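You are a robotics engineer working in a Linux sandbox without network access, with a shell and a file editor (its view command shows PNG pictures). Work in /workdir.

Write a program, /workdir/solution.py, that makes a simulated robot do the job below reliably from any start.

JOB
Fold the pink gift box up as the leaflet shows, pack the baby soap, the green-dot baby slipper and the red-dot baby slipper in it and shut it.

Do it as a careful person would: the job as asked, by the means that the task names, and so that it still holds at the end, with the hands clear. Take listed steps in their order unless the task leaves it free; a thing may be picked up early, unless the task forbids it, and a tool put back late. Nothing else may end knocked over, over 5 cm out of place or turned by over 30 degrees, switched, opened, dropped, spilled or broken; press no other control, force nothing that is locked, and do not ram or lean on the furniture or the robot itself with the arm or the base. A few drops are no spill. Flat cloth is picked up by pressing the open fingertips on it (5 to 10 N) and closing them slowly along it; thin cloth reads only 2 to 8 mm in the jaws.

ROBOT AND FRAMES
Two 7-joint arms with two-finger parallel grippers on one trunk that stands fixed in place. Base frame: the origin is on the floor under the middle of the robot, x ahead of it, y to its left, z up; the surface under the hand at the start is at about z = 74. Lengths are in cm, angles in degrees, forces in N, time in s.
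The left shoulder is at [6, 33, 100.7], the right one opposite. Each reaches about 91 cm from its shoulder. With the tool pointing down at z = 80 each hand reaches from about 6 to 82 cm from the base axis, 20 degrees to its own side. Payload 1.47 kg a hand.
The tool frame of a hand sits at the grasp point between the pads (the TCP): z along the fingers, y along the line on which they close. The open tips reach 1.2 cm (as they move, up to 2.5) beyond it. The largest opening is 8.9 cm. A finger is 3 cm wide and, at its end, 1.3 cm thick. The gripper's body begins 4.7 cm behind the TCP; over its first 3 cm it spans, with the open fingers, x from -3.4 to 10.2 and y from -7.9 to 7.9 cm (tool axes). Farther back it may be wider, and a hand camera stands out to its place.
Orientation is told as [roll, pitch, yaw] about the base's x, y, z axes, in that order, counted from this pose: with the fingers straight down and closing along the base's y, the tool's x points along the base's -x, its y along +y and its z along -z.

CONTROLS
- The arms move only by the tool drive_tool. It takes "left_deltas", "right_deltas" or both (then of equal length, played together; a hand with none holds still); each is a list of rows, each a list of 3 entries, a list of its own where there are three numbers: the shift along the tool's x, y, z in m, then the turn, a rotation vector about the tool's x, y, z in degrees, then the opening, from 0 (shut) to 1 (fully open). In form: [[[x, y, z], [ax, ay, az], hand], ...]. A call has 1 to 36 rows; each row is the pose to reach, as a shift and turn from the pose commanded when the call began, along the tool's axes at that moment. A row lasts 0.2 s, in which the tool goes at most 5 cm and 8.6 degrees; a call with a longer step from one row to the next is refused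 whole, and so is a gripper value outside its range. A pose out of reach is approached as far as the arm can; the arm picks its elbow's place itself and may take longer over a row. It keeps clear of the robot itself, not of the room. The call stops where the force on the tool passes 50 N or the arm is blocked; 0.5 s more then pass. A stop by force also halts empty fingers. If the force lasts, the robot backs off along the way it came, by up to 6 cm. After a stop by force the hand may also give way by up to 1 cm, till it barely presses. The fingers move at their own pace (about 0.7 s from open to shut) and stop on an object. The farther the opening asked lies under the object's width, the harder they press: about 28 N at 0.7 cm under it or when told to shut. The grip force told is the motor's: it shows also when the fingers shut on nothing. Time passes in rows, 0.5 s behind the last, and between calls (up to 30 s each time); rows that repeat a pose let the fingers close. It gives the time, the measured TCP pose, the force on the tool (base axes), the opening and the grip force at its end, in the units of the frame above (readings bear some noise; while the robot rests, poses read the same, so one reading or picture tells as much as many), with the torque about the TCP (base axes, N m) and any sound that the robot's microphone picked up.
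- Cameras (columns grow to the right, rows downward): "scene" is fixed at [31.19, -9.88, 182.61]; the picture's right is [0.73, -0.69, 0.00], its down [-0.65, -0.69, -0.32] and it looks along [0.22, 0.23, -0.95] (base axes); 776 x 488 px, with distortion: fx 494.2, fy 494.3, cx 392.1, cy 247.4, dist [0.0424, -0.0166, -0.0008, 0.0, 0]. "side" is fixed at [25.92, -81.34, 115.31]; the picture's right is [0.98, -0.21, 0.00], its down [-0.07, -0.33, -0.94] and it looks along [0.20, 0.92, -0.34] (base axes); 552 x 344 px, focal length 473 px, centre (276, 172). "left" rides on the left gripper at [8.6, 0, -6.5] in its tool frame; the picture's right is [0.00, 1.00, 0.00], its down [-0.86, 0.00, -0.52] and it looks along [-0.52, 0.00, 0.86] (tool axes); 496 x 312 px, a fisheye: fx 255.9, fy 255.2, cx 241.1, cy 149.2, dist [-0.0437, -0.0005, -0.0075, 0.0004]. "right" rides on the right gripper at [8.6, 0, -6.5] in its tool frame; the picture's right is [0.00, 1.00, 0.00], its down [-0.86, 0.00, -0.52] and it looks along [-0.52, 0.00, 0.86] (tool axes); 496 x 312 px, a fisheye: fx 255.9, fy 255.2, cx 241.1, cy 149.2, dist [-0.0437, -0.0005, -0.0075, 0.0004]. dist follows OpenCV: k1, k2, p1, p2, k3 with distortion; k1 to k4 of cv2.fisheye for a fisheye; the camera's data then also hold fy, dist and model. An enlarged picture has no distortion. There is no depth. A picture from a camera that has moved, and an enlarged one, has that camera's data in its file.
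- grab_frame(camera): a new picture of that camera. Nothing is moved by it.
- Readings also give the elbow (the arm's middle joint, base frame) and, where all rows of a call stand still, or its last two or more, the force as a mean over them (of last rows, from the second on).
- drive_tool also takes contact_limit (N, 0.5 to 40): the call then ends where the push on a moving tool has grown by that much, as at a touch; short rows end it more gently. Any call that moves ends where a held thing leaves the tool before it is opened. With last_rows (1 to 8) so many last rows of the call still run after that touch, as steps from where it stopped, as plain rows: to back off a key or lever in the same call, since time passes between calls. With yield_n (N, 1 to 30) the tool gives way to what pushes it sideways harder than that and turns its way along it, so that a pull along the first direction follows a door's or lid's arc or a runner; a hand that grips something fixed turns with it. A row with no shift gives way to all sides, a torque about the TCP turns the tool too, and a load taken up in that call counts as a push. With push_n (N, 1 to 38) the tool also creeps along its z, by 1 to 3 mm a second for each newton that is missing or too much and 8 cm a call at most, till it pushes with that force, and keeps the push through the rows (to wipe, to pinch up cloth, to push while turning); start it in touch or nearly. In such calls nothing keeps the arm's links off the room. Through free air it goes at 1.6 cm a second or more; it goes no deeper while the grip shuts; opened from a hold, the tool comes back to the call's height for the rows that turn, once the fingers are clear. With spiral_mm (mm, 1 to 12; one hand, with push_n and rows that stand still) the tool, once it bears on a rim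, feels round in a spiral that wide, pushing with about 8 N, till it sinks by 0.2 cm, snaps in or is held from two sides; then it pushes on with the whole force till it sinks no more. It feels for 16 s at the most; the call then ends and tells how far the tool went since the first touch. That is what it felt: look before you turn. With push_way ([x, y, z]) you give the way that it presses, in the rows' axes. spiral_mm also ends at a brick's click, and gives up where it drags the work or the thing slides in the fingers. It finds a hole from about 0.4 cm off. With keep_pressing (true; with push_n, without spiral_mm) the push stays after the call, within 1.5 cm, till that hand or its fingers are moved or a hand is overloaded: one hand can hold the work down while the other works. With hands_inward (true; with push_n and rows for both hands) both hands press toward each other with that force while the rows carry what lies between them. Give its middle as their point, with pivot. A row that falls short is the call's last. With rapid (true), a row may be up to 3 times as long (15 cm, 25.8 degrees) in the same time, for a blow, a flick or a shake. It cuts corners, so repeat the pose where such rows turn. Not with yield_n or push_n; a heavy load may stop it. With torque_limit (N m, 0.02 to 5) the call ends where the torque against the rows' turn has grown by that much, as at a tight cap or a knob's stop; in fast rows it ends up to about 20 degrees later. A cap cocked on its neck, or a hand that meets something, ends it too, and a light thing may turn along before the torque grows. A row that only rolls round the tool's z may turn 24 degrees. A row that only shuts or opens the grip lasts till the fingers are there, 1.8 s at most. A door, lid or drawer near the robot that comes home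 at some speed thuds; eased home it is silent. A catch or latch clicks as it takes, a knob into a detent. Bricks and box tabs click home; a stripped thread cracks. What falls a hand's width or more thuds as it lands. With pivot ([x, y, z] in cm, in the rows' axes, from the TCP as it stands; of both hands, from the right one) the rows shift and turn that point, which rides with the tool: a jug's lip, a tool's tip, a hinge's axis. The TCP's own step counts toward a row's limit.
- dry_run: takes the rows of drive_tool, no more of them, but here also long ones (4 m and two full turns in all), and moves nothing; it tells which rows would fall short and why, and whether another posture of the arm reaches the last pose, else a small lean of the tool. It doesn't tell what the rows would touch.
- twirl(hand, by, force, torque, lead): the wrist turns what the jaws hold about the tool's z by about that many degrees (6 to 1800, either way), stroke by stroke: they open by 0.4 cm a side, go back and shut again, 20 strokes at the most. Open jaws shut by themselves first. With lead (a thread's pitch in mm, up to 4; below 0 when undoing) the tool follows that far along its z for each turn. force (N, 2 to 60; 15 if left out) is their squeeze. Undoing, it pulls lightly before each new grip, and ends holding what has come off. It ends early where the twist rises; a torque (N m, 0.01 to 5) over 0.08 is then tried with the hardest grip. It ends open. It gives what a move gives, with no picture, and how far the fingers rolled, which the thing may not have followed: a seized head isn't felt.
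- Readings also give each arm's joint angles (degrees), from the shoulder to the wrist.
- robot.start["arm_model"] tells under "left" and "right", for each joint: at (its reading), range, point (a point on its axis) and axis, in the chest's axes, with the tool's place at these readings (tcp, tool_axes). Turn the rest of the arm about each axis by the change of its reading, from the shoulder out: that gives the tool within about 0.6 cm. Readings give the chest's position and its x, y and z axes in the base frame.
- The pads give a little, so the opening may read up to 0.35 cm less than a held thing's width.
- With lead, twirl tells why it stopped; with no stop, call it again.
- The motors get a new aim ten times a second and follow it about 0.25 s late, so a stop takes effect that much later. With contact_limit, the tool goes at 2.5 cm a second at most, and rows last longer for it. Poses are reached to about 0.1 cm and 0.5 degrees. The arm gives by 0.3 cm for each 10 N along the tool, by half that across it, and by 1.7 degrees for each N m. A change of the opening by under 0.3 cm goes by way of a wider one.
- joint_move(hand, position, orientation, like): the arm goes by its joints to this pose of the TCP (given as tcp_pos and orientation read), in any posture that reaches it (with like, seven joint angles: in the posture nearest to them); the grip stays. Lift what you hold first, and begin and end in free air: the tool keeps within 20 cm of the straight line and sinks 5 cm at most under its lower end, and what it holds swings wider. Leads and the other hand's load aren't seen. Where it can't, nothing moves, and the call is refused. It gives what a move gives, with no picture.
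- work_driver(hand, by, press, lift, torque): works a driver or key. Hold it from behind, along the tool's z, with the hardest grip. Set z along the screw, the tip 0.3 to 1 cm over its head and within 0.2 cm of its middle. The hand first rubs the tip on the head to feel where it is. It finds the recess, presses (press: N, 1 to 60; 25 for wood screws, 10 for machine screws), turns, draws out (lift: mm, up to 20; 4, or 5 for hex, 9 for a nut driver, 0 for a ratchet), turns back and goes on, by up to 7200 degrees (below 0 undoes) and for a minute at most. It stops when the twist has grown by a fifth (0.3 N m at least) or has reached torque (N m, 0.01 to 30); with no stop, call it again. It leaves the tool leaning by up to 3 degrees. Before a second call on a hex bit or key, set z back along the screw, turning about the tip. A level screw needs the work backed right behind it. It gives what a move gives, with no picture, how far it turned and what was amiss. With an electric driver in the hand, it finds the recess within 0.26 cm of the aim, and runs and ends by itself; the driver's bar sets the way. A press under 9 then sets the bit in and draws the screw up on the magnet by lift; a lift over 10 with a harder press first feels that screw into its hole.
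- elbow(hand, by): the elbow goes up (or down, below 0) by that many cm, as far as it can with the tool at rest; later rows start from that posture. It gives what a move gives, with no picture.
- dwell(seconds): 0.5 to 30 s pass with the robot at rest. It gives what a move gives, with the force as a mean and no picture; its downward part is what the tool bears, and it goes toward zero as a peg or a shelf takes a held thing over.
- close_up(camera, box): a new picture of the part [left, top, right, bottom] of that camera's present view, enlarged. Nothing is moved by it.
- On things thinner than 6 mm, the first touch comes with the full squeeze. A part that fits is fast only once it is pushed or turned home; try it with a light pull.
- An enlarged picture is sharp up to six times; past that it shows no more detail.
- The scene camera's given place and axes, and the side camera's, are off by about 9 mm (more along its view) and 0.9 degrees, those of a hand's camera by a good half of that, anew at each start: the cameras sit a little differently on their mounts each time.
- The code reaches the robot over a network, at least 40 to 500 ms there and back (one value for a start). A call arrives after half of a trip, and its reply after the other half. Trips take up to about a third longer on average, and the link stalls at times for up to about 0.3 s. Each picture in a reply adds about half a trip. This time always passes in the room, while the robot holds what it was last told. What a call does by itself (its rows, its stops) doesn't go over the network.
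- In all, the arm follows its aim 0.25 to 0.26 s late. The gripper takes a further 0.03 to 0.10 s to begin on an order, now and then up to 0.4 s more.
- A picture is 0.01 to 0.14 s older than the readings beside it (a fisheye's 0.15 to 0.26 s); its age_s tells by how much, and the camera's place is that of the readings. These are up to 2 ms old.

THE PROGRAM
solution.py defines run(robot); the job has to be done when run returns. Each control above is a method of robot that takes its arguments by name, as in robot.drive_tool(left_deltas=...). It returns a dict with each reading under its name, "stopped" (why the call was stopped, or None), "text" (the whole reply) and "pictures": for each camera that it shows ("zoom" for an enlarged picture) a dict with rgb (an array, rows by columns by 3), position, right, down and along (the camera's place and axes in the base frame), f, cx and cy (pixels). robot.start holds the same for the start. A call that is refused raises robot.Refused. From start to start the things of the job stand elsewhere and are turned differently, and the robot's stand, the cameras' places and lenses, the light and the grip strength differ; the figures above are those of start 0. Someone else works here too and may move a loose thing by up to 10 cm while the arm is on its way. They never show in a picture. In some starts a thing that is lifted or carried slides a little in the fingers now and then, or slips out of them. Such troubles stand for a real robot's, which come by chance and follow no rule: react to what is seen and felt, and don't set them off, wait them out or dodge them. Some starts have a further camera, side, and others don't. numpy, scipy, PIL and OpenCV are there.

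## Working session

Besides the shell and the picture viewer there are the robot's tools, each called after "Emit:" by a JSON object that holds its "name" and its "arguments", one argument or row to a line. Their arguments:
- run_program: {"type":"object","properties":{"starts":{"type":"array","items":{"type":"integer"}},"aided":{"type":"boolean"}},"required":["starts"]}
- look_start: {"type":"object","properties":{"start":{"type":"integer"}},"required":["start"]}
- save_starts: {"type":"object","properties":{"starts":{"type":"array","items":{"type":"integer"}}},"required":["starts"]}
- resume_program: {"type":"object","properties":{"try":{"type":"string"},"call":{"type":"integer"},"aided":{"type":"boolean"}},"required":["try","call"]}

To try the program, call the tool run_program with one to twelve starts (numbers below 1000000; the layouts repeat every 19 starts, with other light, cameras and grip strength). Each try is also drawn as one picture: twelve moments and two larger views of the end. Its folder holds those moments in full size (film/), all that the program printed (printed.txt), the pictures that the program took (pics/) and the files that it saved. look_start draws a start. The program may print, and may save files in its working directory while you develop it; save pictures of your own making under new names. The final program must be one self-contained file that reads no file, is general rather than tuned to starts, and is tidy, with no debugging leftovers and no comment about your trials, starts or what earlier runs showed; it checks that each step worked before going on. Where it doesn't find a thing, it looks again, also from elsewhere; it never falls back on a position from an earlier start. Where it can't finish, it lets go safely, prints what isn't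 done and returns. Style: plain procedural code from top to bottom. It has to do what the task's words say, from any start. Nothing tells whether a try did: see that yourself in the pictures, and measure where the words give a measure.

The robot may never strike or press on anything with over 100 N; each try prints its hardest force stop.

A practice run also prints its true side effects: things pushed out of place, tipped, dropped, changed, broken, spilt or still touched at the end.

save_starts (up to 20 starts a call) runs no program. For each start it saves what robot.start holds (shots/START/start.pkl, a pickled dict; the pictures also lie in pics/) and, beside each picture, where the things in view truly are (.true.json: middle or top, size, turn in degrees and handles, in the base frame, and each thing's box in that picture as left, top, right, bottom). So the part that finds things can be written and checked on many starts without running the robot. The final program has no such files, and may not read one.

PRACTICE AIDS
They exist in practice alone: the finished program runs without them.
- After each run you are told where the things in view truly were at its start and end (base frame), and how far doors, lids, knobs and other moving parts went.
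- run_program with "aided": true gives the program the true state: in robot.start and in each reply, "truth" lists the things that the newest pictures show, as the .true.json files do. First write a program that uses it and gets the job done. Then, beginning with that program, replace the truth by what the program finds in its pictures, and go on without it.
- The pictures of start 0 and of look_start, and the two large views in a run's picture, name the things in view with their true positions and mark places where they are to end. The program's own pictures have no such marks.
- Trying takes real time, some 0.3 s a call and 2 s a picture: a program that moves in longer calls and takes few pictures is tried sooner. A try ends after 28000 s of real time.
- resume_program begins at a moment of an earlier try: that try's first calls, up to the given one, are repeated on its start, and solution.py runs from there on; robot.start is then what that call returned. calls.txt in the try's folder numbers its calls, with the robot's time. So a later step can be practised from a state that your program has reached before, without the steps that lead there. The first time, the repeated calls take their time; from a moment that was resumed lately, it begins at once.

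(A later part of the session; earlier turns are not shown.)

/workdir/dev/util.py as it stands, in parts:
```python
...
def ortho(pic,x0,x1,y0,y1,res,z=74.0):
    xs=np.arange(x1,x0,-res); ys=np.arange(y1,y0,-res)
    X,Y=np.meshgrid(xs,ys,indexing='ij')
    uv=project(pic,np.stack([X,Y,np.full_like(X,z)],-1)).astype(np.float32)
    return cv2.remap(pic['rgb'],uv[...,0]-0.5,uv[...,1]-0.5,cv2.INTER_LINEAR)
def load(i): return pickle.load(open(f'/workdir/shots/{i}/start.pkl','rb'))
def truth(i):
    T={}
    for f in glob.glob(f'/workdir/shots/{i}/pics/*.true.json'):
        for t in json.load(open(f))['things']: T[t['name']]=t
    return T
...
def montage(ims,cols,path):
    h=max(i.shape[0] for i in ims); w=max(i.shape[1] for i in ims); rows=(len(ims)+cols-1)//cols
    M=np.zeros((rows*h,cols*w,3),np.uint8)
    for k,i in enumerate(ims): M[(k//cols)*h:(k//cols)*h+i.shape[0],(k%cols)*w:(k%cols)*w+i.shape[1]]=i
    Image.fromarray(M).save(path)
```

Emit:
{"name": "run_program", "arguments": {
  "starts": [13],
  "aided": true
}}

```text
start 13: the program ran to its end; ended at 36 s after 17 calls; force stops 0; side effects: gift is still touched; picture: runs/016_start13/film.png
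truly, at the start (base frame, cm): pink gift box middle [40.6, -0.2, 74.1], turned -99.0 degrees; baby soap middle [59.0, 17.7, 75.2], turned 39.0 degrees; pink gift box inside top [41.0, -0.3, 74.3], turned -99.0 degrees; green-dot baby slipper middle [30.0, 30.4, 75.6], turned 163.0 degrees; red-dot baby slipper middle [44.6, -30.7, 75.6], turned 127.0 degrees; pink gift box right lid wing middle [56.9, -14.8, 74.1], turned to 0.0 degrees (shut 90.0, open 0.0); pink gift box left inner wall middle [43.7, 20.2, 74.1], turned to 0.0 degrees (shut 90.0, open 0.0); pink gift box left wall top middle [43.2, 16.9, 74.1], turned to 0.0 degrees (shut 90.0, open 0.0); pink gift box right back ear middle [47.5, -14.7, 74.1], turned to 0.0 degrees (shut 90.0, open 0.0); pink gift box left outer wall middle [42.7, 13.5, 74.1], turned to 0.0 degrees (shut 90.0, open 0.0); pink gift box left back ear middle [51.6, 11.5, 74.1], turned to 0.0 degrees (shut 90.0, open 0.0); pink gift box lid middle [58.6, -3.0, 74.1], turned to -0.0 degrees (shut 90.0, open 0.0); pink gift box tuck flap middle [67.2, -4.3, 74.1], turned to -0.0 degrees (shut 90.0, open 0.0); pink gift box left front ear middle [33.6, 14.3, 74.1], turned to -0.0 degrees (shut 90.0, open 0.0); pink gift box right wall top middle [37.9, -17.3, 74.1], turned to 0.0 degrees (shut 90.0, open 0.0); pink gift box right inner wall middle [37.4, -20.6, 74.1], turned to 0.0 degrees (shut 90.0, open 0.0)
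truly, at the end (base frame, cm): pink gift box middle [40.7, -0.3, 74.1], turned -99.0 degrees; baby soap middle [59.0, 17.7, 75.2], turned 39.0 degrees; pink gift box inside top [41.1, -0.4, 74.3], turned -99.0 degrees; green-dot baby slipper middle [30.0, 30.4, 75.6], turned 163.0 degrees; red-dot baby slipper middle [44.6, -30.7, 75.6], turned 127.0 degrees; pink gift box left outer wall middle [43.0, 13.4, 74.2], turned to 0.0 degrees (shut 90.0, open 0.0); pink gift box left back ear middle [51.8, 11.3, 74.1], turned to 0.0 degrees (shut 90.0, open 0.0); pink gift box left wall top middle [43.5, 16.8, 74.2], turned to -0.0 degrees (shut 90.0, open 0.0); pink gift box back wall middle [49.8, -1.8, 74.1], turned to 0.0 degrees (shut 90.0, open 0.0); pink gift box left front ear middle [33.9, 14.3, 74.2], turned to 0.0 degrees (shut 90.0, open 0.0); pink gift box left inner wall middle [44.1, 20.0, 74.2], turned to -0.0 degrees (shut 90.0, open 0.0); pink gift box front wall middle [31.6, 1.2, 74.2], turned to 0.2 degrees (shut 90.0, open 0.0); pink gift box tuck flap middle [67.2, -4.7, 74.4], turned to 0.1 degrees (shut 90.0, open 0.0); pink gift box lid middle [58.7, -3.3, 74.3], turned to 1.1 degrees (shut 90.0, open 0.0); pink gift box left lid wing middle [60.8, 8.5, 74.3], turned to -0.1 degrees (shut 90.0, open 0.0); pink gift box right lid wing middle [56.8, -15.1, 74.3], turned to -0.1 degrees (shut 90.0, open 0.0)
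truly, parts that move: pink gift box right lid wing turns from 90 (shut) to 0 (open) degrees: 0 at the start, -0.1 to 0 on the way, -0.1 at the end; pink gift box left inner wall turns from 90 (shut) to 0 (open) degrees: 0 at the start, 0 to 0 on the way, -0 at the end; pink gift box left wall top turns from 90 (shut) to 0 (open) degrees: 0 at the start, 0 to 0 on the way, -0 at the end; pink gift box right back ear turns from 90 (shut) to 0 (open) degrees: 0 at the start, 0 to 0 on the way, 0 at the end; pink gift box left outer wall turns from 90 (shut) to 0 (open) degrees: 0 at the start, 0 to 0 on the way, 0 at the end; pink gift box left back ear turns from 90 (shut) to 0 (open) degrees: 0 at the start, 0 to 0 on the way, 0 at the end; pink gift box lid turns from 90 (shut) to 0 (open) degrees: -0 at the start, -0 to 13.8 on the way, 1.1 at the end; pink gift box tuck flap turns from 90 (shut) to 0 (open) degrees: -0 at the start, -0 to 4.5 on the way, 0.1 at the end
  want [  22.27    2.2     0.28  134.84   50.45   46.29 -113.54]
  t=2.2 jmove left err=[ 0.   -0.05 -0.02] q=[39.3, 2.5, -16.9, 134.7, 51.3, 46.9, -114.2] stop=None
  want [21.19 66.21 -0.   27.6  -0.01 86.18 30.19]
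  t=6.6 jmove right err=[0.   0.03 0.01] q=[20.0, 66.5, 5.3, 27.2, -5.1, 86.4, 31.4] stop=None
  t=10.8 left p=[43.98  6.8  77.1 ] err=[ 0.24 -0.01  0.98] ang=0.4 F=[-3.8  3.6 21.2] w=0.02 stop=None
F=[-3.05 -5.09 21.14] w=0.02 g=16.4 T=[-0.14  0.09  0.  ]
  t=13.0 right p=[71.12 -7.33 76.61] err=[ 0.36 -0.33  0.24] ang=0.8 F=[ 7.1 -3.6 -0.2] w=0.01 stop=None
[ 2.28 31.29  0.14] F=[1.93 8.1  0.25] w=0.01 g=16.1 T=[ 0.18 -0.06 -0.01] F=[-3.11 -5.45 21.59] w=0.02 g=16.2 T=[-0.21  0.07 -0.04]
  t=16.3 right p=[71.05 -7.32 78.14] err=[ 0.35 -0.33  0.16] ang=0.8 F=[ 6.9 -3.   0.5] w=0.01 stop=None
4 [ 2.28 31.22  1.67] F=[1.69 7.73 0.13] w=0.01 g=15.7 T=[ 0.18 -0.04  0.02]
back wall=2.1 lid=2.7 tuck flap=0.0
  t=20.0 right p=[70.84 -7.3  79.85] err=[ 0.31 -0.33  0.26] ang=0.8 F=[ 7.2 -3.8  0.2] w=0.01 stop=None
8 [ 2.29 31.01  3.38] F=[1.91 7.51 0.66] w=0.01 g=16.1 T=[ 0.18 -0.02  0.03]
back wall=4.3 lid=5.2 tuck flap=0.7
12 [ 2.31 30.72  4.89] F=[2.2  6.78 0.86] w=0.01 g=16.4 T=[ 0.17 -0.03  0.01]
back wall=6.2 lid=7.3 tuck flap=1.7
18 [ 2.26 30.08  7.18] F=[1.18 5.71 0.89] w=0.01 g=16.5 T=[ 0.11 -0.    0.  ]
back wall=9.4 lid=10.5 tuck flap=3.1
24 [ 2.25 29.14  9.51] F=[1.27 5.1  0.94] w=0.01 g=16.3 T=[ 0.13 -0.04  0.04]
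back wall=12.6 lid=13.8 tuck flap=4.5
32 [ 2.01 27.23 12.19] F=[-0.12 -0.14  0.04] w=0.01 g=13.1 T=[0.02 0.03 0.  ]
back wall=0.0 lid=1.1 tuck flap=0.1
```

```bash
cd /workdir; ls; ls dev runs; cat dev/lib0.py; cat dev/util.py; cat dev/e1.py
```

```text
dev
m_right.png
m_scene.png
pics
runs
shots
solution.py
start0
v.png
dev:
e1.py
lib0.py
util.py

runs:
002_start3
003_start5
004_start5
005_start10
006_start2
007_start2
008_start2
009_start2
010_start2
011_start2
012_start2
013_start2
014_start2
015_start2
016_start13
import numpy as np, cv2, time
from scipy.spatial.transform import Rotation as Rot
from PIL import Image
np.set_printoptions(precision=2, suppress=True, linewidth=200)
DOWN = np.diag([-1.0, 1.0, -1.0])
HANDS = ("left", "right")
S = {"cmd": {}, "truth": {}}
def rpy(r=0, p=0, y=0):
    return Rot.from_euler("xyz", [r, p, y], degrees=True).as_matrix() @ DOWN
def rot(axis, deg):
    a = np.asarray(axis, float)
    return Rot.from_rotvec(a / np.linalg.norm(a) * np.radians(deg)).as_matrix()
def note(r):
    if "left_tcp_pos" in r or "right_tcp_pos" in r:
        S.setdefault("last", {}).update({k: v for k, v in r.items() if k not in ("pictures",)})
    for t in (r.get("truth") or []):
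        S["truth"][t["name"].replace("pink gift box ", "")] = t
    return r
def measured(h):
    r = S["last"]
    return np.array(r[h + "_tcp_pos"], float), rpy(*r[h + "_orientation"])
def init(robot):
    S["robot"] = robot
    note(robot.start)
    for h in HANDS:
        p, R = measured(h)
        S["cmd"][h] = (p, R, min(1.0, max(0.0, S["last"][h + "_width"] / 8.9)))
def between(a, b, t):
    w = Rot.from_matrix(a[1].T @ b[1]).as_rotvec()
    return a[0] + (b[0] - a[0]) * t, a[1] @ Rot.from_rotvec(w * t).as_matrix(), b[2]
def go(left=None, right=None, step=3.0, turn=7.0, hold=0, quiet=False, **kw):
    ways = {h: w for h, w in (("left", left), ("right", right)) if w is not None}
    ways = {h: ([w] if isinstance(w, tuple) else list(w)) for h, w in ways.items()}
    n = max(len(w) for w in ways.values())
    rows = {h: [] for h in ways}
    cur = {h: S["cmd"][h] for h in ways}
    for i in range(n):
        nxt = {h: w[min(i, len(w) - 1)] for h, w in ways.items()}
        k = 1
        for h in ways:
            d = np.linalg.norm(nxt[h][0] - cur[h][0])
            a = np.degrees(Rot.from_matrix(cur[h][1].T @ nxt[h][1]).magnitude())
            k = max(k, int(np.ceil(max(d / step, a / turn) - 1e-6)))
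        for h in ways:
            rows[h] += [between(cur[h], nxt[h], (j + 1) / k) for j in range(k)]
        cur = nxt
    for h in ways:
        rows[h] += [rows[h][-1]] * hold
    total = len(next(iter(rows.values())))
    for i in range(0, total, 36):
        args = {}
        for h in ways:
            p0, R0, _ = S["cmd"][h]
            args[h + "_deltas"] = [[(R0.T @ (p - p0) / 100).tolist(), np.degrees(Rot.from_matrix(R0.T @ R).as_rotvec()).tolist(), float(o)] for p, R, o in rows[h][i:i + 36]]
        t0 = time.time()
        r = note(S["robot"].drive_tool(**args, **kw))
        for h in ways:
            want = rows[h][i:i + 36][-1]
            p, R = measured(h)
            err = np.linalg.norm(p - want[0]); ang = np.degrees(Rot.from_matrix(R.T @ want[1]).magnitude())
            if r["stopped"] or err > 1.0 or ang > 3 or "push_n" in kw:
                S["cmd"][h] = (p, R, want[2])
            else:
                S["cmd"][h] = want
            if not quiet or r["stopped"] or err > 0.5:
                print(f"  t={r['time']:.1f} {h} p={p} err={p-want[0]} ang={ang:.1f} F={np.array(r[h+'_contact_force'])} w={r[h+'_width']} stop={r['stopped']}")
        if r["stopped"]:
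            break
    return r
def angles(tag=""):
    print(tag, {k: round(v["now"]) for k, v in sorted(S["truth"].items()) if "now" in v}, S["truth"].get("pink gift box", {}).get("centre"), S["truth"].get("pink gift box", {}).get("yaw"), S["truth"].get("pink gift box", {}).get("tilt"))
def snap(cam):
    return note(S["robot"].grab_frame(camera=cam))["pictures"][cam]
def zoom(cam, box):
    return note(S["robot"].close_up(camera=cam, box=[int(b) for b in box]))["pictures"]["zoom"]
def project(pic, P):
    P=np.asarray(P,float)-np.asarray(pic['position'],float)
    x=P@np.asarray(pic['right']); y=P@np.asarray(pic['down']); z=P@np.asarray(pic['along'])
    f=pic['f']; fy=pic.get('fy',f); m=pic.get('model'); d=pic.get('dist')
    if m=='fisheye':
        r=np.hypot(x,y)+1e-9; t=np.arctan2(r,z); td=t*(1+d[0]*t**2+d[1]*t**4+d[2]*t**6+d[3]*t**8)
        u=x/r*td; v=y/r*td
    else:
        u=x/z; v=y/z
        if m=='radial':
            r2=np.minimum(u*u+v*v,1.5); k=1+d[0]*r2+d[1]*r2**2+d[4]*r2**3
            u,v=u*k+2*d[2]*u*v+d[3]*(r2+2*u*u), v*k+d[2]*(r2+2*v*v)+2*d[3]*u*v
    return np.stack([f*u+pic['cx'],fy*v+pic['cy']],-1)
def zoom_at(cam, P, half):
    pic = S["robot"].start["pictures"][cam] if cam in ("scene","side") and cam in S["robot"].start.get("pictures",{}) else S.setdefault("pic_"+cam, None) or snap(cam)
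    if cam in ("scene","side"): S["pic_"+cam]=pic
    c = project(pic, P); d = np.linalg.norm(np.asarray(P)-pic["position"]); h = half*pic["f"]/d
    H,W = pic["rgb"].shape[:2]
    return zoom(cam,[max(0,c[0]-h*1.5),max(0,c[1]-h),min(W,c[0]+h*1.5),min(H,c[1]+h)])
def A(*a): return np.array(a,float)
def fk(h, q):
    m = S["model"][h]
    R = np.eye(3); t = np.zeros(3); pts = []; axs = []
    for a, p, d in zip(m["axis"], m["point"], np.asarray(q) - m["at"]):
        a = np.asarray(a, float); a = a / np.linalg.norm(a); p = np.asarray(p, float)
        pts.append(R @ p + t); axs.append(R @ a)
        K = np.array([[0, -a[2], a[1]], [a[2], 0, -a[0]], [-a[1], a[0], 0]]); th = np.radians(d)
        Rj = np.eye(3) + np.sin(th) * K + (1 - np.cos(th)) * K @ K
        t = R @ (p - Rj @ p) + t; R = R @ Rj
    c = S["chest"]
    return R @ np.array(m["tcp"]) + t + c, R @ np.array(m["tool_axes"]).T, np.array(pts) + c, np.array(axs)
def ik(h, p, R, q0, pref=None, iters=60):
    q = np.array(q0, float); rng = np.array(S["model"][h]["range"])
    for i in range(iters):
        t, Rt, pts, axs = fk(h, q)
        e = np.r_[p - t, 20 * Rot.from_matrix(R @ Rt.T).as_rotvec()]
        J = np.r_[np.cross(axs, t - pts).T, 20 * axs.T]
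        Ji = J.T @ np.linalg.inv(J @ J.T + 0.5 * np.eye(6))
        dq = np.degrees(Ji @ e)
        if pref is not None and i < iters - 8:
            n = np.linalg.svd(J)[2][-1]
            dq += 0.3 * n * (n @ (np.array([0, 0, 1, 0, 0.15, 0, 0]) * (pref - q)))
        dq *= min(1, 15 / (np.abs(dq).max() + 1e-9))
        q = np.clip(q + dq, rng[:, 0] + 3, rng[:, 1] - 3)
    return q, np.linalg.norm(e)
def jmove(h, p, R, like=None):
    o = Rot.from_matrix(R @ DOWN.T).as_euler("xyz", degrees=True)
    kw = {} if like is None else {"like": [float(v) for v in like]}
    r = note(S["robot"].joint_move(hand=h, position=[float(v) for v in p], orientation=o.tolist(), **kw))
    S["cmd"][h] = (np.array(p, float), R, S["cmd"][h][2])
    print(f"  t={r['time']:.1f} jmove {h} err={measured(h)[0]-p} q={r[h+'_joint angles']} stop={r['stopped']}")
    return r
_init = init
def init(robot):
    _init(robot)
    if "arm_model" in robot.start:
        S["model"] = robot.start["arm_model"]
    S["chest"] = np.array(robot.start["chest position"], float)
def boxframe():
    b = S["truth"]["pink gift box"]
    S["B"] = (A(b["centre"][0], b["centre"][1], 74.0), rot([0, 0, 1], b["yaw"]))
def W(x, y, z): return S["B"][0] + S["B"][1] @ A(x, y, z)
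def tool(z, y):
    """tool axes from the finger direction and the closing line, both in the box frame"""
    z = A(*z) / np.linalg.norm(z); y = A(*y); y = y - z * (y @ z); y /= np.linalg.norm(y)
    return S["B"][1] @ np.c_[np.cross(y, z), y, z]
def tip(p, R, o=0.0, off=(0, 0, 2.47)):
    return (W(*p) - R @ A(*off), R, o)
def posture(h, p, R, swivel=0):
    best = None
    sgn = 1 if h == "right" else -1
    sh = S["chest"] + S["model"][h]["point"][0]
    w = p - 20 * R[:, 2] - sh
    az = sgn * np.degrees(np.arctan2(w[1], w[0]))
    for j7 in (0, 110, -110):
        q, e = ik(h, p, R, [az, 0, swivel, 80, 0, 80, j7], pref=A(0, 0, swivel, 0, 0, 0, 0))
        c = e * 100 + abs(q[2] - swivel) + 0.2 * abs(q[4]) + 0.1 * abs(q[6])
        if best is None or c < best[0]: best = (c, q, e)
    return best[1]
def place(h, pose, swivel=0):
    q = posture(h, pose[0], pose[1], swivel)
    print("  want", q)
    jmove(h, pose[0], pose[1], q)
def toolx(z, x):
    z = A(*z) / np.linalg.norm(z); x = A(*x); x = x - z * (x @ z); x /= np.linalg.norm(x)
    return S["B"][1] @ np.c_[x, np.cross(z, x), z]
def inbox(h, off=(0,0,2.47)):
    p, R = measured(h)
    return S["B"][1].T @ (p + R @ A(*off) - S["B"][0])
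def ang(*names):
    return " ".join(f"{n}={S['truth'][n]['now']}" for n in names if n in S["truth"])
def wait(s):
    return note(S["robot"].dwell(seconds=s))
def mforce(h):
    return S["B"][1].T @ np.array(S["last"].get(h + "_mean force"))
def reach(w):
    return 1.25 + 5.5 * (np.sqrt(1 - (w / 11.15 - 0.1487) ** 2) - 0.7644)
def pad(p, R, w, side, out=0.0, dx=0.0):
    """pose that puts the tip of one pad (side = +1: the finger on the tool's +y) at p"""
    return (W(*p) - R @ A(dx, side * (w / 2 + out), reach(w)), R, w / 8.9)
def st(h):
    L = S["last"]
    return f"F={mforce(h)} w={L[h+'_width']} g={L[h+'_gripper_force']} T={S['B'][1].T@np.array(L[h+'_ft_torque'])}"
import numpy as np, cv2, pickle, json, glob
from PIL import Image
def project(pic, P):
    P=np.asarray(P,float)-np.asarray(pic['position'],float)
    x=P@np.asarray(pic['right']); y=P@np.asarray(pic['down']); z=P@np.asarray(pic['along'])
    f=pic['f']; fy=pic.get('fy',f); m=pic.get('model'); d=pic.get('dist')
    if m=='fisheye':
        r=np.hypot(x,y)+1e-9; t=np.arctan2(r,z); td=t*(1+d[0]*t**2+d[1]*t**4+d[2]*t**6+d[3]*t**8)
        td=np.where(t>1.35,50,td)
        u=x/r*td; v=y/r*td
    else:
        z=np.where(z<1e-3,1e-3,z)
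        u=x/z; v=y/z
        if m=='radial':
            r2=np.minimum(u*u+v*v,1.5); k=1+d[0]*r2+d[1]*r2**2+d[4]*r2**3
            u,v=u*k+2*d[2]*u*v+d[3]*(r2+2*u*u), v*k+d[2]*(r2+2*v*v)+2*d[3]*u*v
    return np.stack([f*u+pic['cx'],fy*v+pic['cy']],-1)
def ortho(pic,x0,x1,y0,y1,res,z=74.0):
    xs=np.arange(x1,x0,-res); ys=np.arange(y1,y0,-res)
    X,Y=np.meshgrid(xs,ys,indexing='ij')
    uv=project(pic,np.stack([X,Y,np.full_like(X,z)],-1)).astype(np.float32)
    return cv2.remap(pic['rgb'],uv[...,0]-0.5,uv[...,1]-0.5,cv2.INTER_LINEAR)
def load(i): return pickle.load(open(f'/workdir/shots/{i}/start.pkl','rb'))
def truth(i):
    T={}
    for f in glob.glob(f'/workdir/shots/{i}/pics/*.true.json'):
        for t in json.load(open(f))['things']: T[t['name']]=t
    return T
def loadpic(png):
    p=json.load(open(png[:-4]+'.json')); p['rgb']=np.array(Image.open(png).convert('RGB')); return p
def montage(ims,cols,path):
    h=max(i.shape[0] for i in ims); w=max(i.shape[1] for i in ims); rows=(len(ims)+cols-1)//cols
    M=np.zeros((rows*h,cols*w,3),np.uint8)
    for k,i in enumerate(ims): M[(k//cols)*h:(k//cols)*h+i.shape[0],(k%cols)*w:(k%cols)*w+i.shape[1]]=i
    Image.fromarray(M).save(path)
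def run(robot):
    t0=time.time()
    init(robot); boxframe()
    RL=toolx((0.7,0,-1),(1,0,0))
    RR=toolx((0,0,-1),(0,1,0))
    X=2
    place('left',tip((-6,2,12),RL)); place('right',tip((X,32.5,12),RR))
    go(left=tip((-6,2,2),RL), right=tip((X,32.5,1),RR),quiet=True)
    go(left=tip((-6,2,0.1),RL),step=0.5,hold=3); print(st('left'))
    L=23.5; h=6.15+1.55
    def at(a,pre=0.0):
        a=np.radians(a)
        return tip((X,h+(L-pre)*np.cos(a),(L-pre)*np.sin(a)-0.1),RR)
    N=('back wall','lid','tuck flap')
    pre=0.35
    go(right=[tip((X,32.5,-0.1),RR),at(0,pre)],step=0.7,hold=2); print(inbox('right'),st('right'),st('left'))
    for top in (4,8,12,18,24,32,40,50,60):
        go(right=[at(a,pre) for a in (top-3,top-2,top-1,top)],hold=8,quiet=True); print(top,inbox('right'),st('right'))
        zoom_at('side',W(0,15,8),16); print(ang(*N))
        if top>5 and S['truth']['lid']['now']+S['truth']['back wall']['now']<3: return
    go(right=at(60,-3),quiet=True); snap('side'); print(ang(*N))
    print(time.time()-t0)
```

View /workdir/start0/pics/000_scene.png

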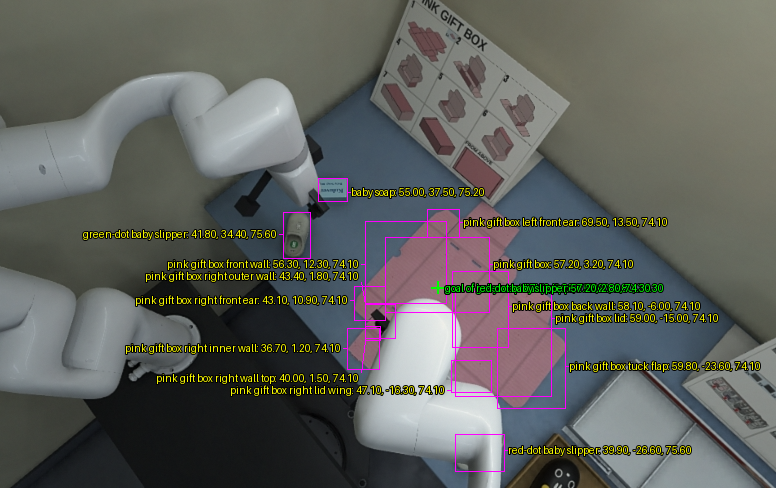

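View /workdir/runs/002_start3/pics/006_zoom.png

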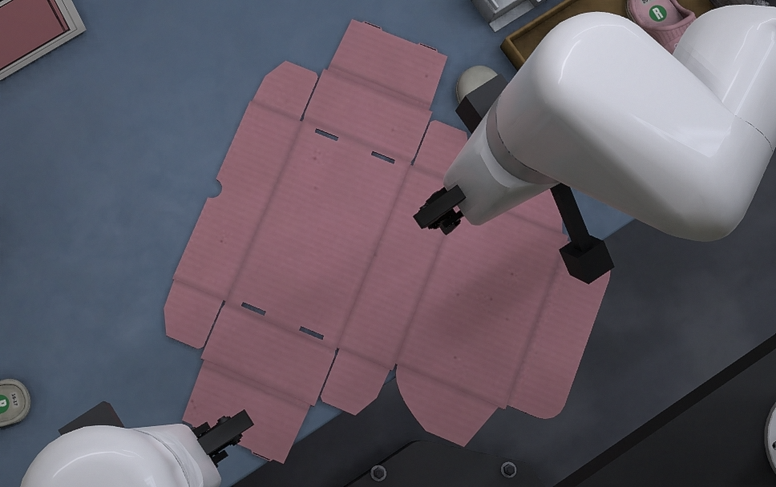

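View /workdir/runs/003_start5/pics/005_zoom.png

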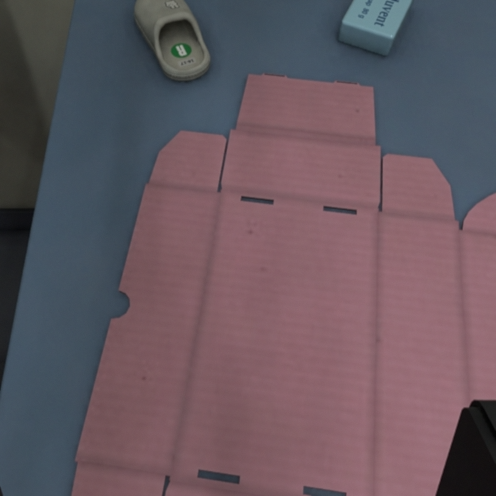

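```bash
cd /workdir; ls runs/002_start3/pics runs/003_start5/pics; cat runs/003_start5/pics/005_zoom.json; python3 -c "
import json
t=json.load(open('shots/5/pics/000_scene.true.json'))
for x in t['things']: print(x)
"
```

```text
runs/002_start3/pics:
000_left.json
000_left.png
000_right.json
000_right.png
000_scene.json
000_scene.png
000_side.json
000_side.png
001_zoom.json
001_zoom.png
002_zoom.json
002_zoom.png
003_zoom.json
003_zoom.png
004_zoom.json
004_zoom.png
005_zoom.json
005_zoom.png
006_zoom.json
006_zoom.png
007_zoom.json
007_zoom.png
008_zoom.json
008_zoom.png

runs/003_start5/pics:
000_left.json
000_left.png
000_right.json
000_right.png
000_scene.json
000_scene.png
000_side.json
000_side.png
004_right.json
004_right.png
005_zoom.json
005_zoom.png
007_right.json
007_right.png
008_zoom.json
008_zoom.png
011_right.json
011_right.png
012_zoom.json
012_zoom.png
013_scene.json
013_scene.png
014_side.json
014_side.png
{"position": [44.91, -9.16, 110.73], "right": [1.0, -0.0006, 0.0013], "down": [-0.0, -0.884, -0.4676], "along": [0.0015, 0.4676, -0.884], "f": 549.7, "cx": 222.9, "cy": 245.6, "age_s": 0.188}{'name': 'pink gift box', 'centre': [49.3, 4.4, 74.1], 'size': [21.6, 12.3, 0.3], 'yaw': -98.0, 'tilt': 0, 'foot_top_z': [74.0, 74.3], 'box': [329, 250, 434, 334]}
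{'name': 'baby soap', 'centre': [59.6, 35.3, 75.2], 'size': [7.8, 5.0, 2.4], 'yaw': -116.0, 'tilt': 0, 'foot_top_z': [74.0, 76.4], 'box': [500, 252, 538, 277]}
{'name': 'pink gift box inside', 'top': [49.7, 4.4, 74.3], 'size': [17.2, 9.6], 'yaw': -98.0}
{'name': 'green-dot baby slipper', 'centre': [40.1, 33.1, 75.6], 'size': [5.2, 11.3, 3.2], 'yaw': -158.0, 'tilt': 0, 'foot_top_z': [74.0, 77.2], 'box': [448, 190, 475, 219]}
{'name': 'red-dot baby slipper', 'centre': [38.0, -26.4, 75.6], 'size': [5.2, 11.3, 3.2], 'yaw': 93.0, 'tilt': 0, 'foot_top_z': [74.0, 77.2], 'box': [220, 305, 255, 338]}
{'name': 'pink gift box left inner wall', 'centre': [52.3, 24.8, 74.1], 'handles': [[52.7, 27.0, 74.1]], 'moves': 'turns', 'axis': [0.99, -0.14, 0.0], 'pivot': [51.9, 21.9, 74.1], 'now': 0.0, 'shut_open': [90.0, 0.0], 'box': [442, 234, 483, 288]}
{'name': 'pink gift box left front ear', 'centre': [42.3, 18.8, 74.1], 'handles': [[43.0, 21.0, 74.1]], 'moves': 'turns', 'axis': [0.99, -0.14, 0.0], 'pivot': [41.7, 16.2, 74.1], 'now': -0.0, 'shut_open': [90.0, 0.0], 'box': [403, 224, 434, 249]}
{'name': 'pink gift box left wall top', 'centre': [51.8, 21.5, 74.1], 'moves': 'turns', 'axis': [0.99, -0.14, 0.0], 'pivot': [51.8, 21.2, 74.1], 'now': 0.0, 'shut_open': [90.0, 0.0], 'box': [438, 241, 459, 289]}
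{'name': 'pink gift box left outer wall', 'centre': [51.4, 18.2, 74.1], 'moves': 'turns', 'axis': [0.99, -0.14, 0.0], 'pivot': [50.9, 15.1, 74.1], 'now': 0.0, 'shut_open': [90.0, 0.0], 'box': [414, 240, 458, 299]}
{'name': 'pink gift box right outer wall', 'centre': [47.3, -9.3, 74.1], 'moves': 'turns', 'axis': [-0.99, 0.14, 0.0], 'pivot': [47.8, -6.3, 74.1], 'now': 0.0, 'shut_open': [90.0, 0.0], 'box': [307, 289, 345, 344]}
{'name': 'pink gift box right wall top', 'centre': [46.8, -12.7, 74.1], 'moves': 'turns', 'axis': [-0.99, 0.14, 0.0], 'pivot': [46.9, -12.3, 74.1], 'now': 0.0, 'shut_open': [90.0, 0.0], 'box': [303, 307, 319, 343]}
{'name': 'pink gift box right front ear', 'centre': [38.5, -7.4, 74.1], 'handles': [[38.5, -9.6, 74.1]], 'moves': 'turns', 'axis': [-0.99, 0.14, 0.0], 'pivot': [38.7, -4.6, 74.1], 'now': -0.0, 'shut_open': [90.0, 0.0], 'box': [304, 260, 324, 276]}
{'name': 'pink gift box right inner wall', 'centre': [46.4, -16.0, 74.1], 'handles': [[46.0, -18.2, 74.1]], 'moves': 'turns', 'axis': [-0.99, 0.14, 0.0], 'pivot': [46.8, -13.0, 74.1], 'now': 0.0, 'shut_open': [90.0, 0.0], 'box': [281, 309, 316, 352]}
{'name': 'pink gift box right back ear', 'centre': [56.4, -10.0, 74.1], 'handles': [[55.7, -12.1, 74.1]], 'moves': 'turns', 'axis': [-0.99, 0.14, 0.0], 'pivot': [57.0, -7.3, 74.1], 'now': 0.0, 'shut_open': [90.0, 0.0], 'box': [324, 335, 355, 362]}
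{'name': 'pink gift box left back ear', 'centre': [60.2, 16.2, 74.1], 'handles': [[60.2, 18.5, 74.1]], 'moves': 'turns', 'axis': [0.99, -0.14, 0.0], 'pivot': [60.0, 13.5, 74.1], 'now': 0.0, 'shut_open': [90.0, 0.0], 'box': [433, 294, 462, 325]}
{'name': 'pink gift box front wall', 'centre': [40.3, 5.8, 74.1], 'moves': 'turns', 'axis': [0.14, 0.99, 0.0], 'pivot': [43.3, 5.3, 74.1], 'now': 0.0, 'shut_open': [90.0, 0.0], 'box': [319, 227, 412, 280]}
```

```bash
cd /workdir; python3 -c "
import sys; sys.path.insert(0,'dev')
from util import *
ims=[np.array(Image.open(f'runs/002_start3/pics/00{i}_zoom.png').convert('RGB')) for i in (1,2,3,4,5,7,8)]
print([i.shape for i in ims])
montage(ims[:4],2,'v.png')
"; cat runs/002_start3/calls.txt
```

```text
[(487, 776, 3), (487, 776, 3), (487, 776, 3), (487, 776, 3), (487, 776, 3), (496, 496, 3), (496, 496, 3)]
1 0.1 s close_up
2 0.2 s close_up
3 0.3 s close_up
4 0.4 s close_up
5 0.5 s close_up
6 0.6 s close_up
7 0.8 s close_up
8 0.9 s close_up
```

View /workdir/v.png

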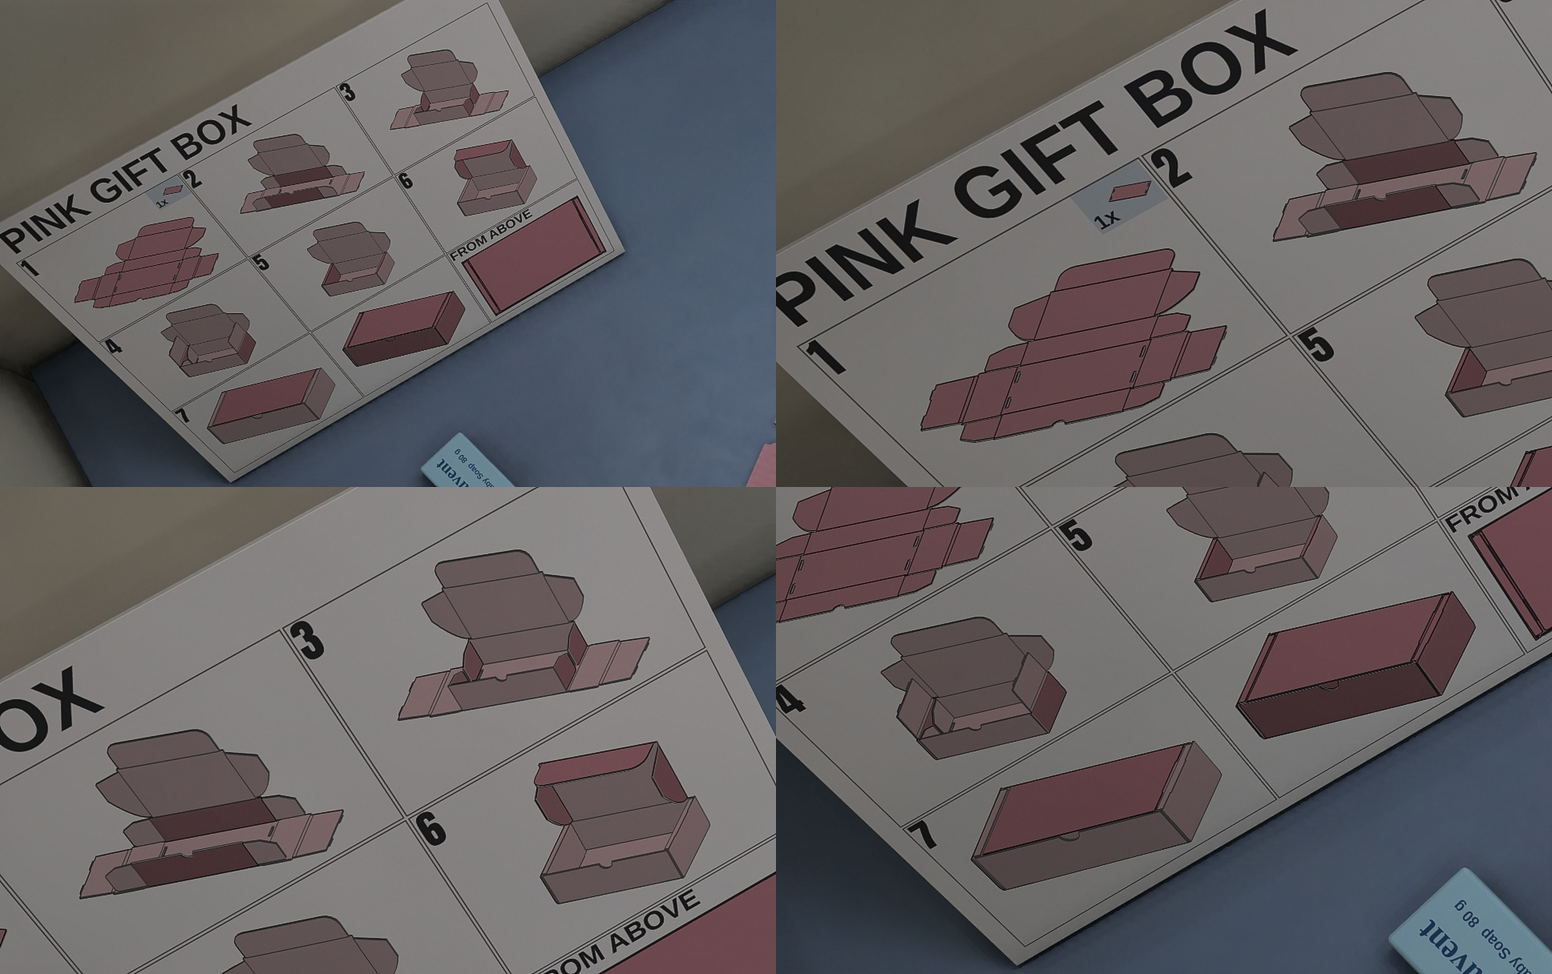

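```bash
cd /workdir; python3 -c "
import sys; sys.path.insert(0,'dev')
from util import *
s=load(0); print(s['arm_model']['right']['range'], s['arm_model']['left']['range']); print(s['arm_model']['right']['point'])
ims=[]
for i in range(19):
    T=truth(i); s=load(i)
    f=lambda n:(T[n]['centre'][:2],T[n]['yaw']) if n in T else None
    print(i,f('pink gift box'),T['pink gift box']['centre'][2],f('baby soap'),f('green-dot baby slipper'),f('red-dot baby slipper'),list(s['pictures']))
    o=ortho(s['pictures']['scene'],0,110,-70,70,0.45)
    o=np.clip(o*1.5,0,255).astype(np.uint8)
    cv2.putText(o,str(i),(3,20),0,0.7,(255,255,0),2)
    for x in range(20,110,20): cv2.line(o,(0,int((110-x)/0.45)),(6,int((110-x)/0.45)),(255,255,0),1)
    ims.append(o)
montage(ims,5,'v.png')
"
```

```text
[[-175.0, 175.0], [-116.0, 118.0], [-175.0, 175.0], [-3.0, 181.0], [-175.0, 175.0], [-95.0, 178.0], [-175.0, 175.0]] [[-175.0, 175.0], [-116.0, 118.0], [-175.0, 175.0], [-3.0, 181.0], [-175.0, 175.0], [-95.0, 178.0], [-175.0, 175.0]]
[[6.0, -33.0, 0.0], [6.0, -33.0, 0.0], [1.29, -36.5, 28.71], [5.29, -33.27, 29.76], [32.67, -11.28, 30.3], [32.67, -11.28, 30.3], [38.6, -6.54, 20.6]]
0 ([57.2, 3.2], -174.0) 74.1 ([55.0, 37.5], 138.0) ([41.8, 34.4], 129.0) ([39.9, -26.6], -101.0) ['scene', 'right', 'left', 'side']
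1 ([45.7, -9.4], 5.0) 74.1 ([52.4, 27.1], 67.0) ([26.1, 21.5], 121.0) ([37.4, -32.0], 85.0) ['scene', 'right', 'left', 'side']
2 ([53.6, 5.8], -99.0) 74.1 ([64.2, 40.0], -30.0) ([51.3, 41.8], -12.0) ([59.0, -25.1], -81.0) ['scene', 'right', 'left', 'side']
3 ([51.9, -2.0], 124.0) 74.1 ([72.6, 30.2], 13.0) ([55.2, 37.7], 163.0) ([52.5, -24.6], 83.0) ['scene', 'right', 'left', 'side']
4 ([54.5, -11.0], -59.0) 74.1 ([50.9, 18.3], 37.0) ([61.6, 36.7], -42.0) ([39.6, -32.1], -1.0) ['scene', 'right', 'left', 'side']
5 ([49.3, 4.4], -98.0) 74.1 ([59.6, 35.3], -116.0) ([40.1, 33.1], -158.0) ([38.0, -26.4], 93.0) ['scene', 'right', 'left', 'side']
6 ([51.0, 5.0], -124.0) 74.1 ([59.6, 33.8], 117.0) ([39.3, 40.3], 168.0) ([46.6, -21.4], -81.0) ['scene', 'right', 'left', 'side']
7 ([40.3, -2.9], -80.0) 74.1 ([54.3, 24.0], -176.0) ([43.7, 37.6], 172.0) ([26.2, -25.0], 19.0) ['scene', 'right', 'left', 'side']
8 ([48.5, -4.7], -174.0) 74.1 ([49.2, 13.7], -133.0) ([49.1, 33.4], -64.0) ([31.7, -34.3], -93.0) ['scene', 'right', 'left', 'side']
9 ([49.2, -2.0], -102.0) 74.1 ([65.6, 28.2], 22.0) ([44.9, 38.7], 13.0) ([36.9, -28.9], 81.0) ['scene', 'right', 'left', 'side']
10 ([45.3, 6.1], -95.0) 74.1 ([54.7, 40.9], -145.0) ([39.3, 36.2], -107.0) ([48.8, -22.9], -85.0) ['scene', 'right', 'left', 'side']
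11 ([43.2, 9.0], -98.0) 74.1 ([54.8, 37.0], 115.0) ([35.1, 43.3], 17.0) ([40.5, -25.1], -81.0) ['scene', 'right', 'left', 'side']
12 ([37.9, -3.3], -63.0) 74.1 ([33.5, 28.5], -159.0) ([47.7, 29.6], -46.0) ([35.4, -33.5], -86.0) ['scene', 'right', 'left', 'side']
13 ([40.6, -0.2], -99.0) 74.1 ([59.0, 17.7], 39.0) ([30.0, 30.4], 163.0) ([44.6, -30.7], 127.0) ['scene', 'right', 'left', 'side']
14 ([39.4, -2.3], -71.0) 74.1 ([56.5, 31.5], 170.0) ([44.3, 35.3], 72.0) ([39.9, -29.5], -112.0) ['scene', 'right', 'left', 'side']
15 ([52.7, -2.0], -142.0) 74.1 ([62.8, 23.4], 124.0) ([46.1, 31.7], 139.0) ([42.0, -31.0], -82.0) ['scene', 'right', 'left', 'side']
16 ([46.3, -2.4], -111.0) 74.1 ([49.5, 42.2], 5.0) ([32.9, 21.3], -153.0) ([47.5, -30.9], -62.0) ['scene', 'right', 'left', 'side']
17 ([32.0, 5.4], -106.0) 74.1 ([46.8, 47.9], 76.0) ([51.1, 33.3], -53.0) ([40.9, -23.2], 56.0) ['scene', 'right', 'left', 'side']
18 ([41.9, 11.7], -77.0) 74.1 ([59.7, 35.9], -25.0) ([47.3, 39.6], -163.0) ([40.7, -23.5], -109.0) ['scene', 'right', 'left', 'side']
```

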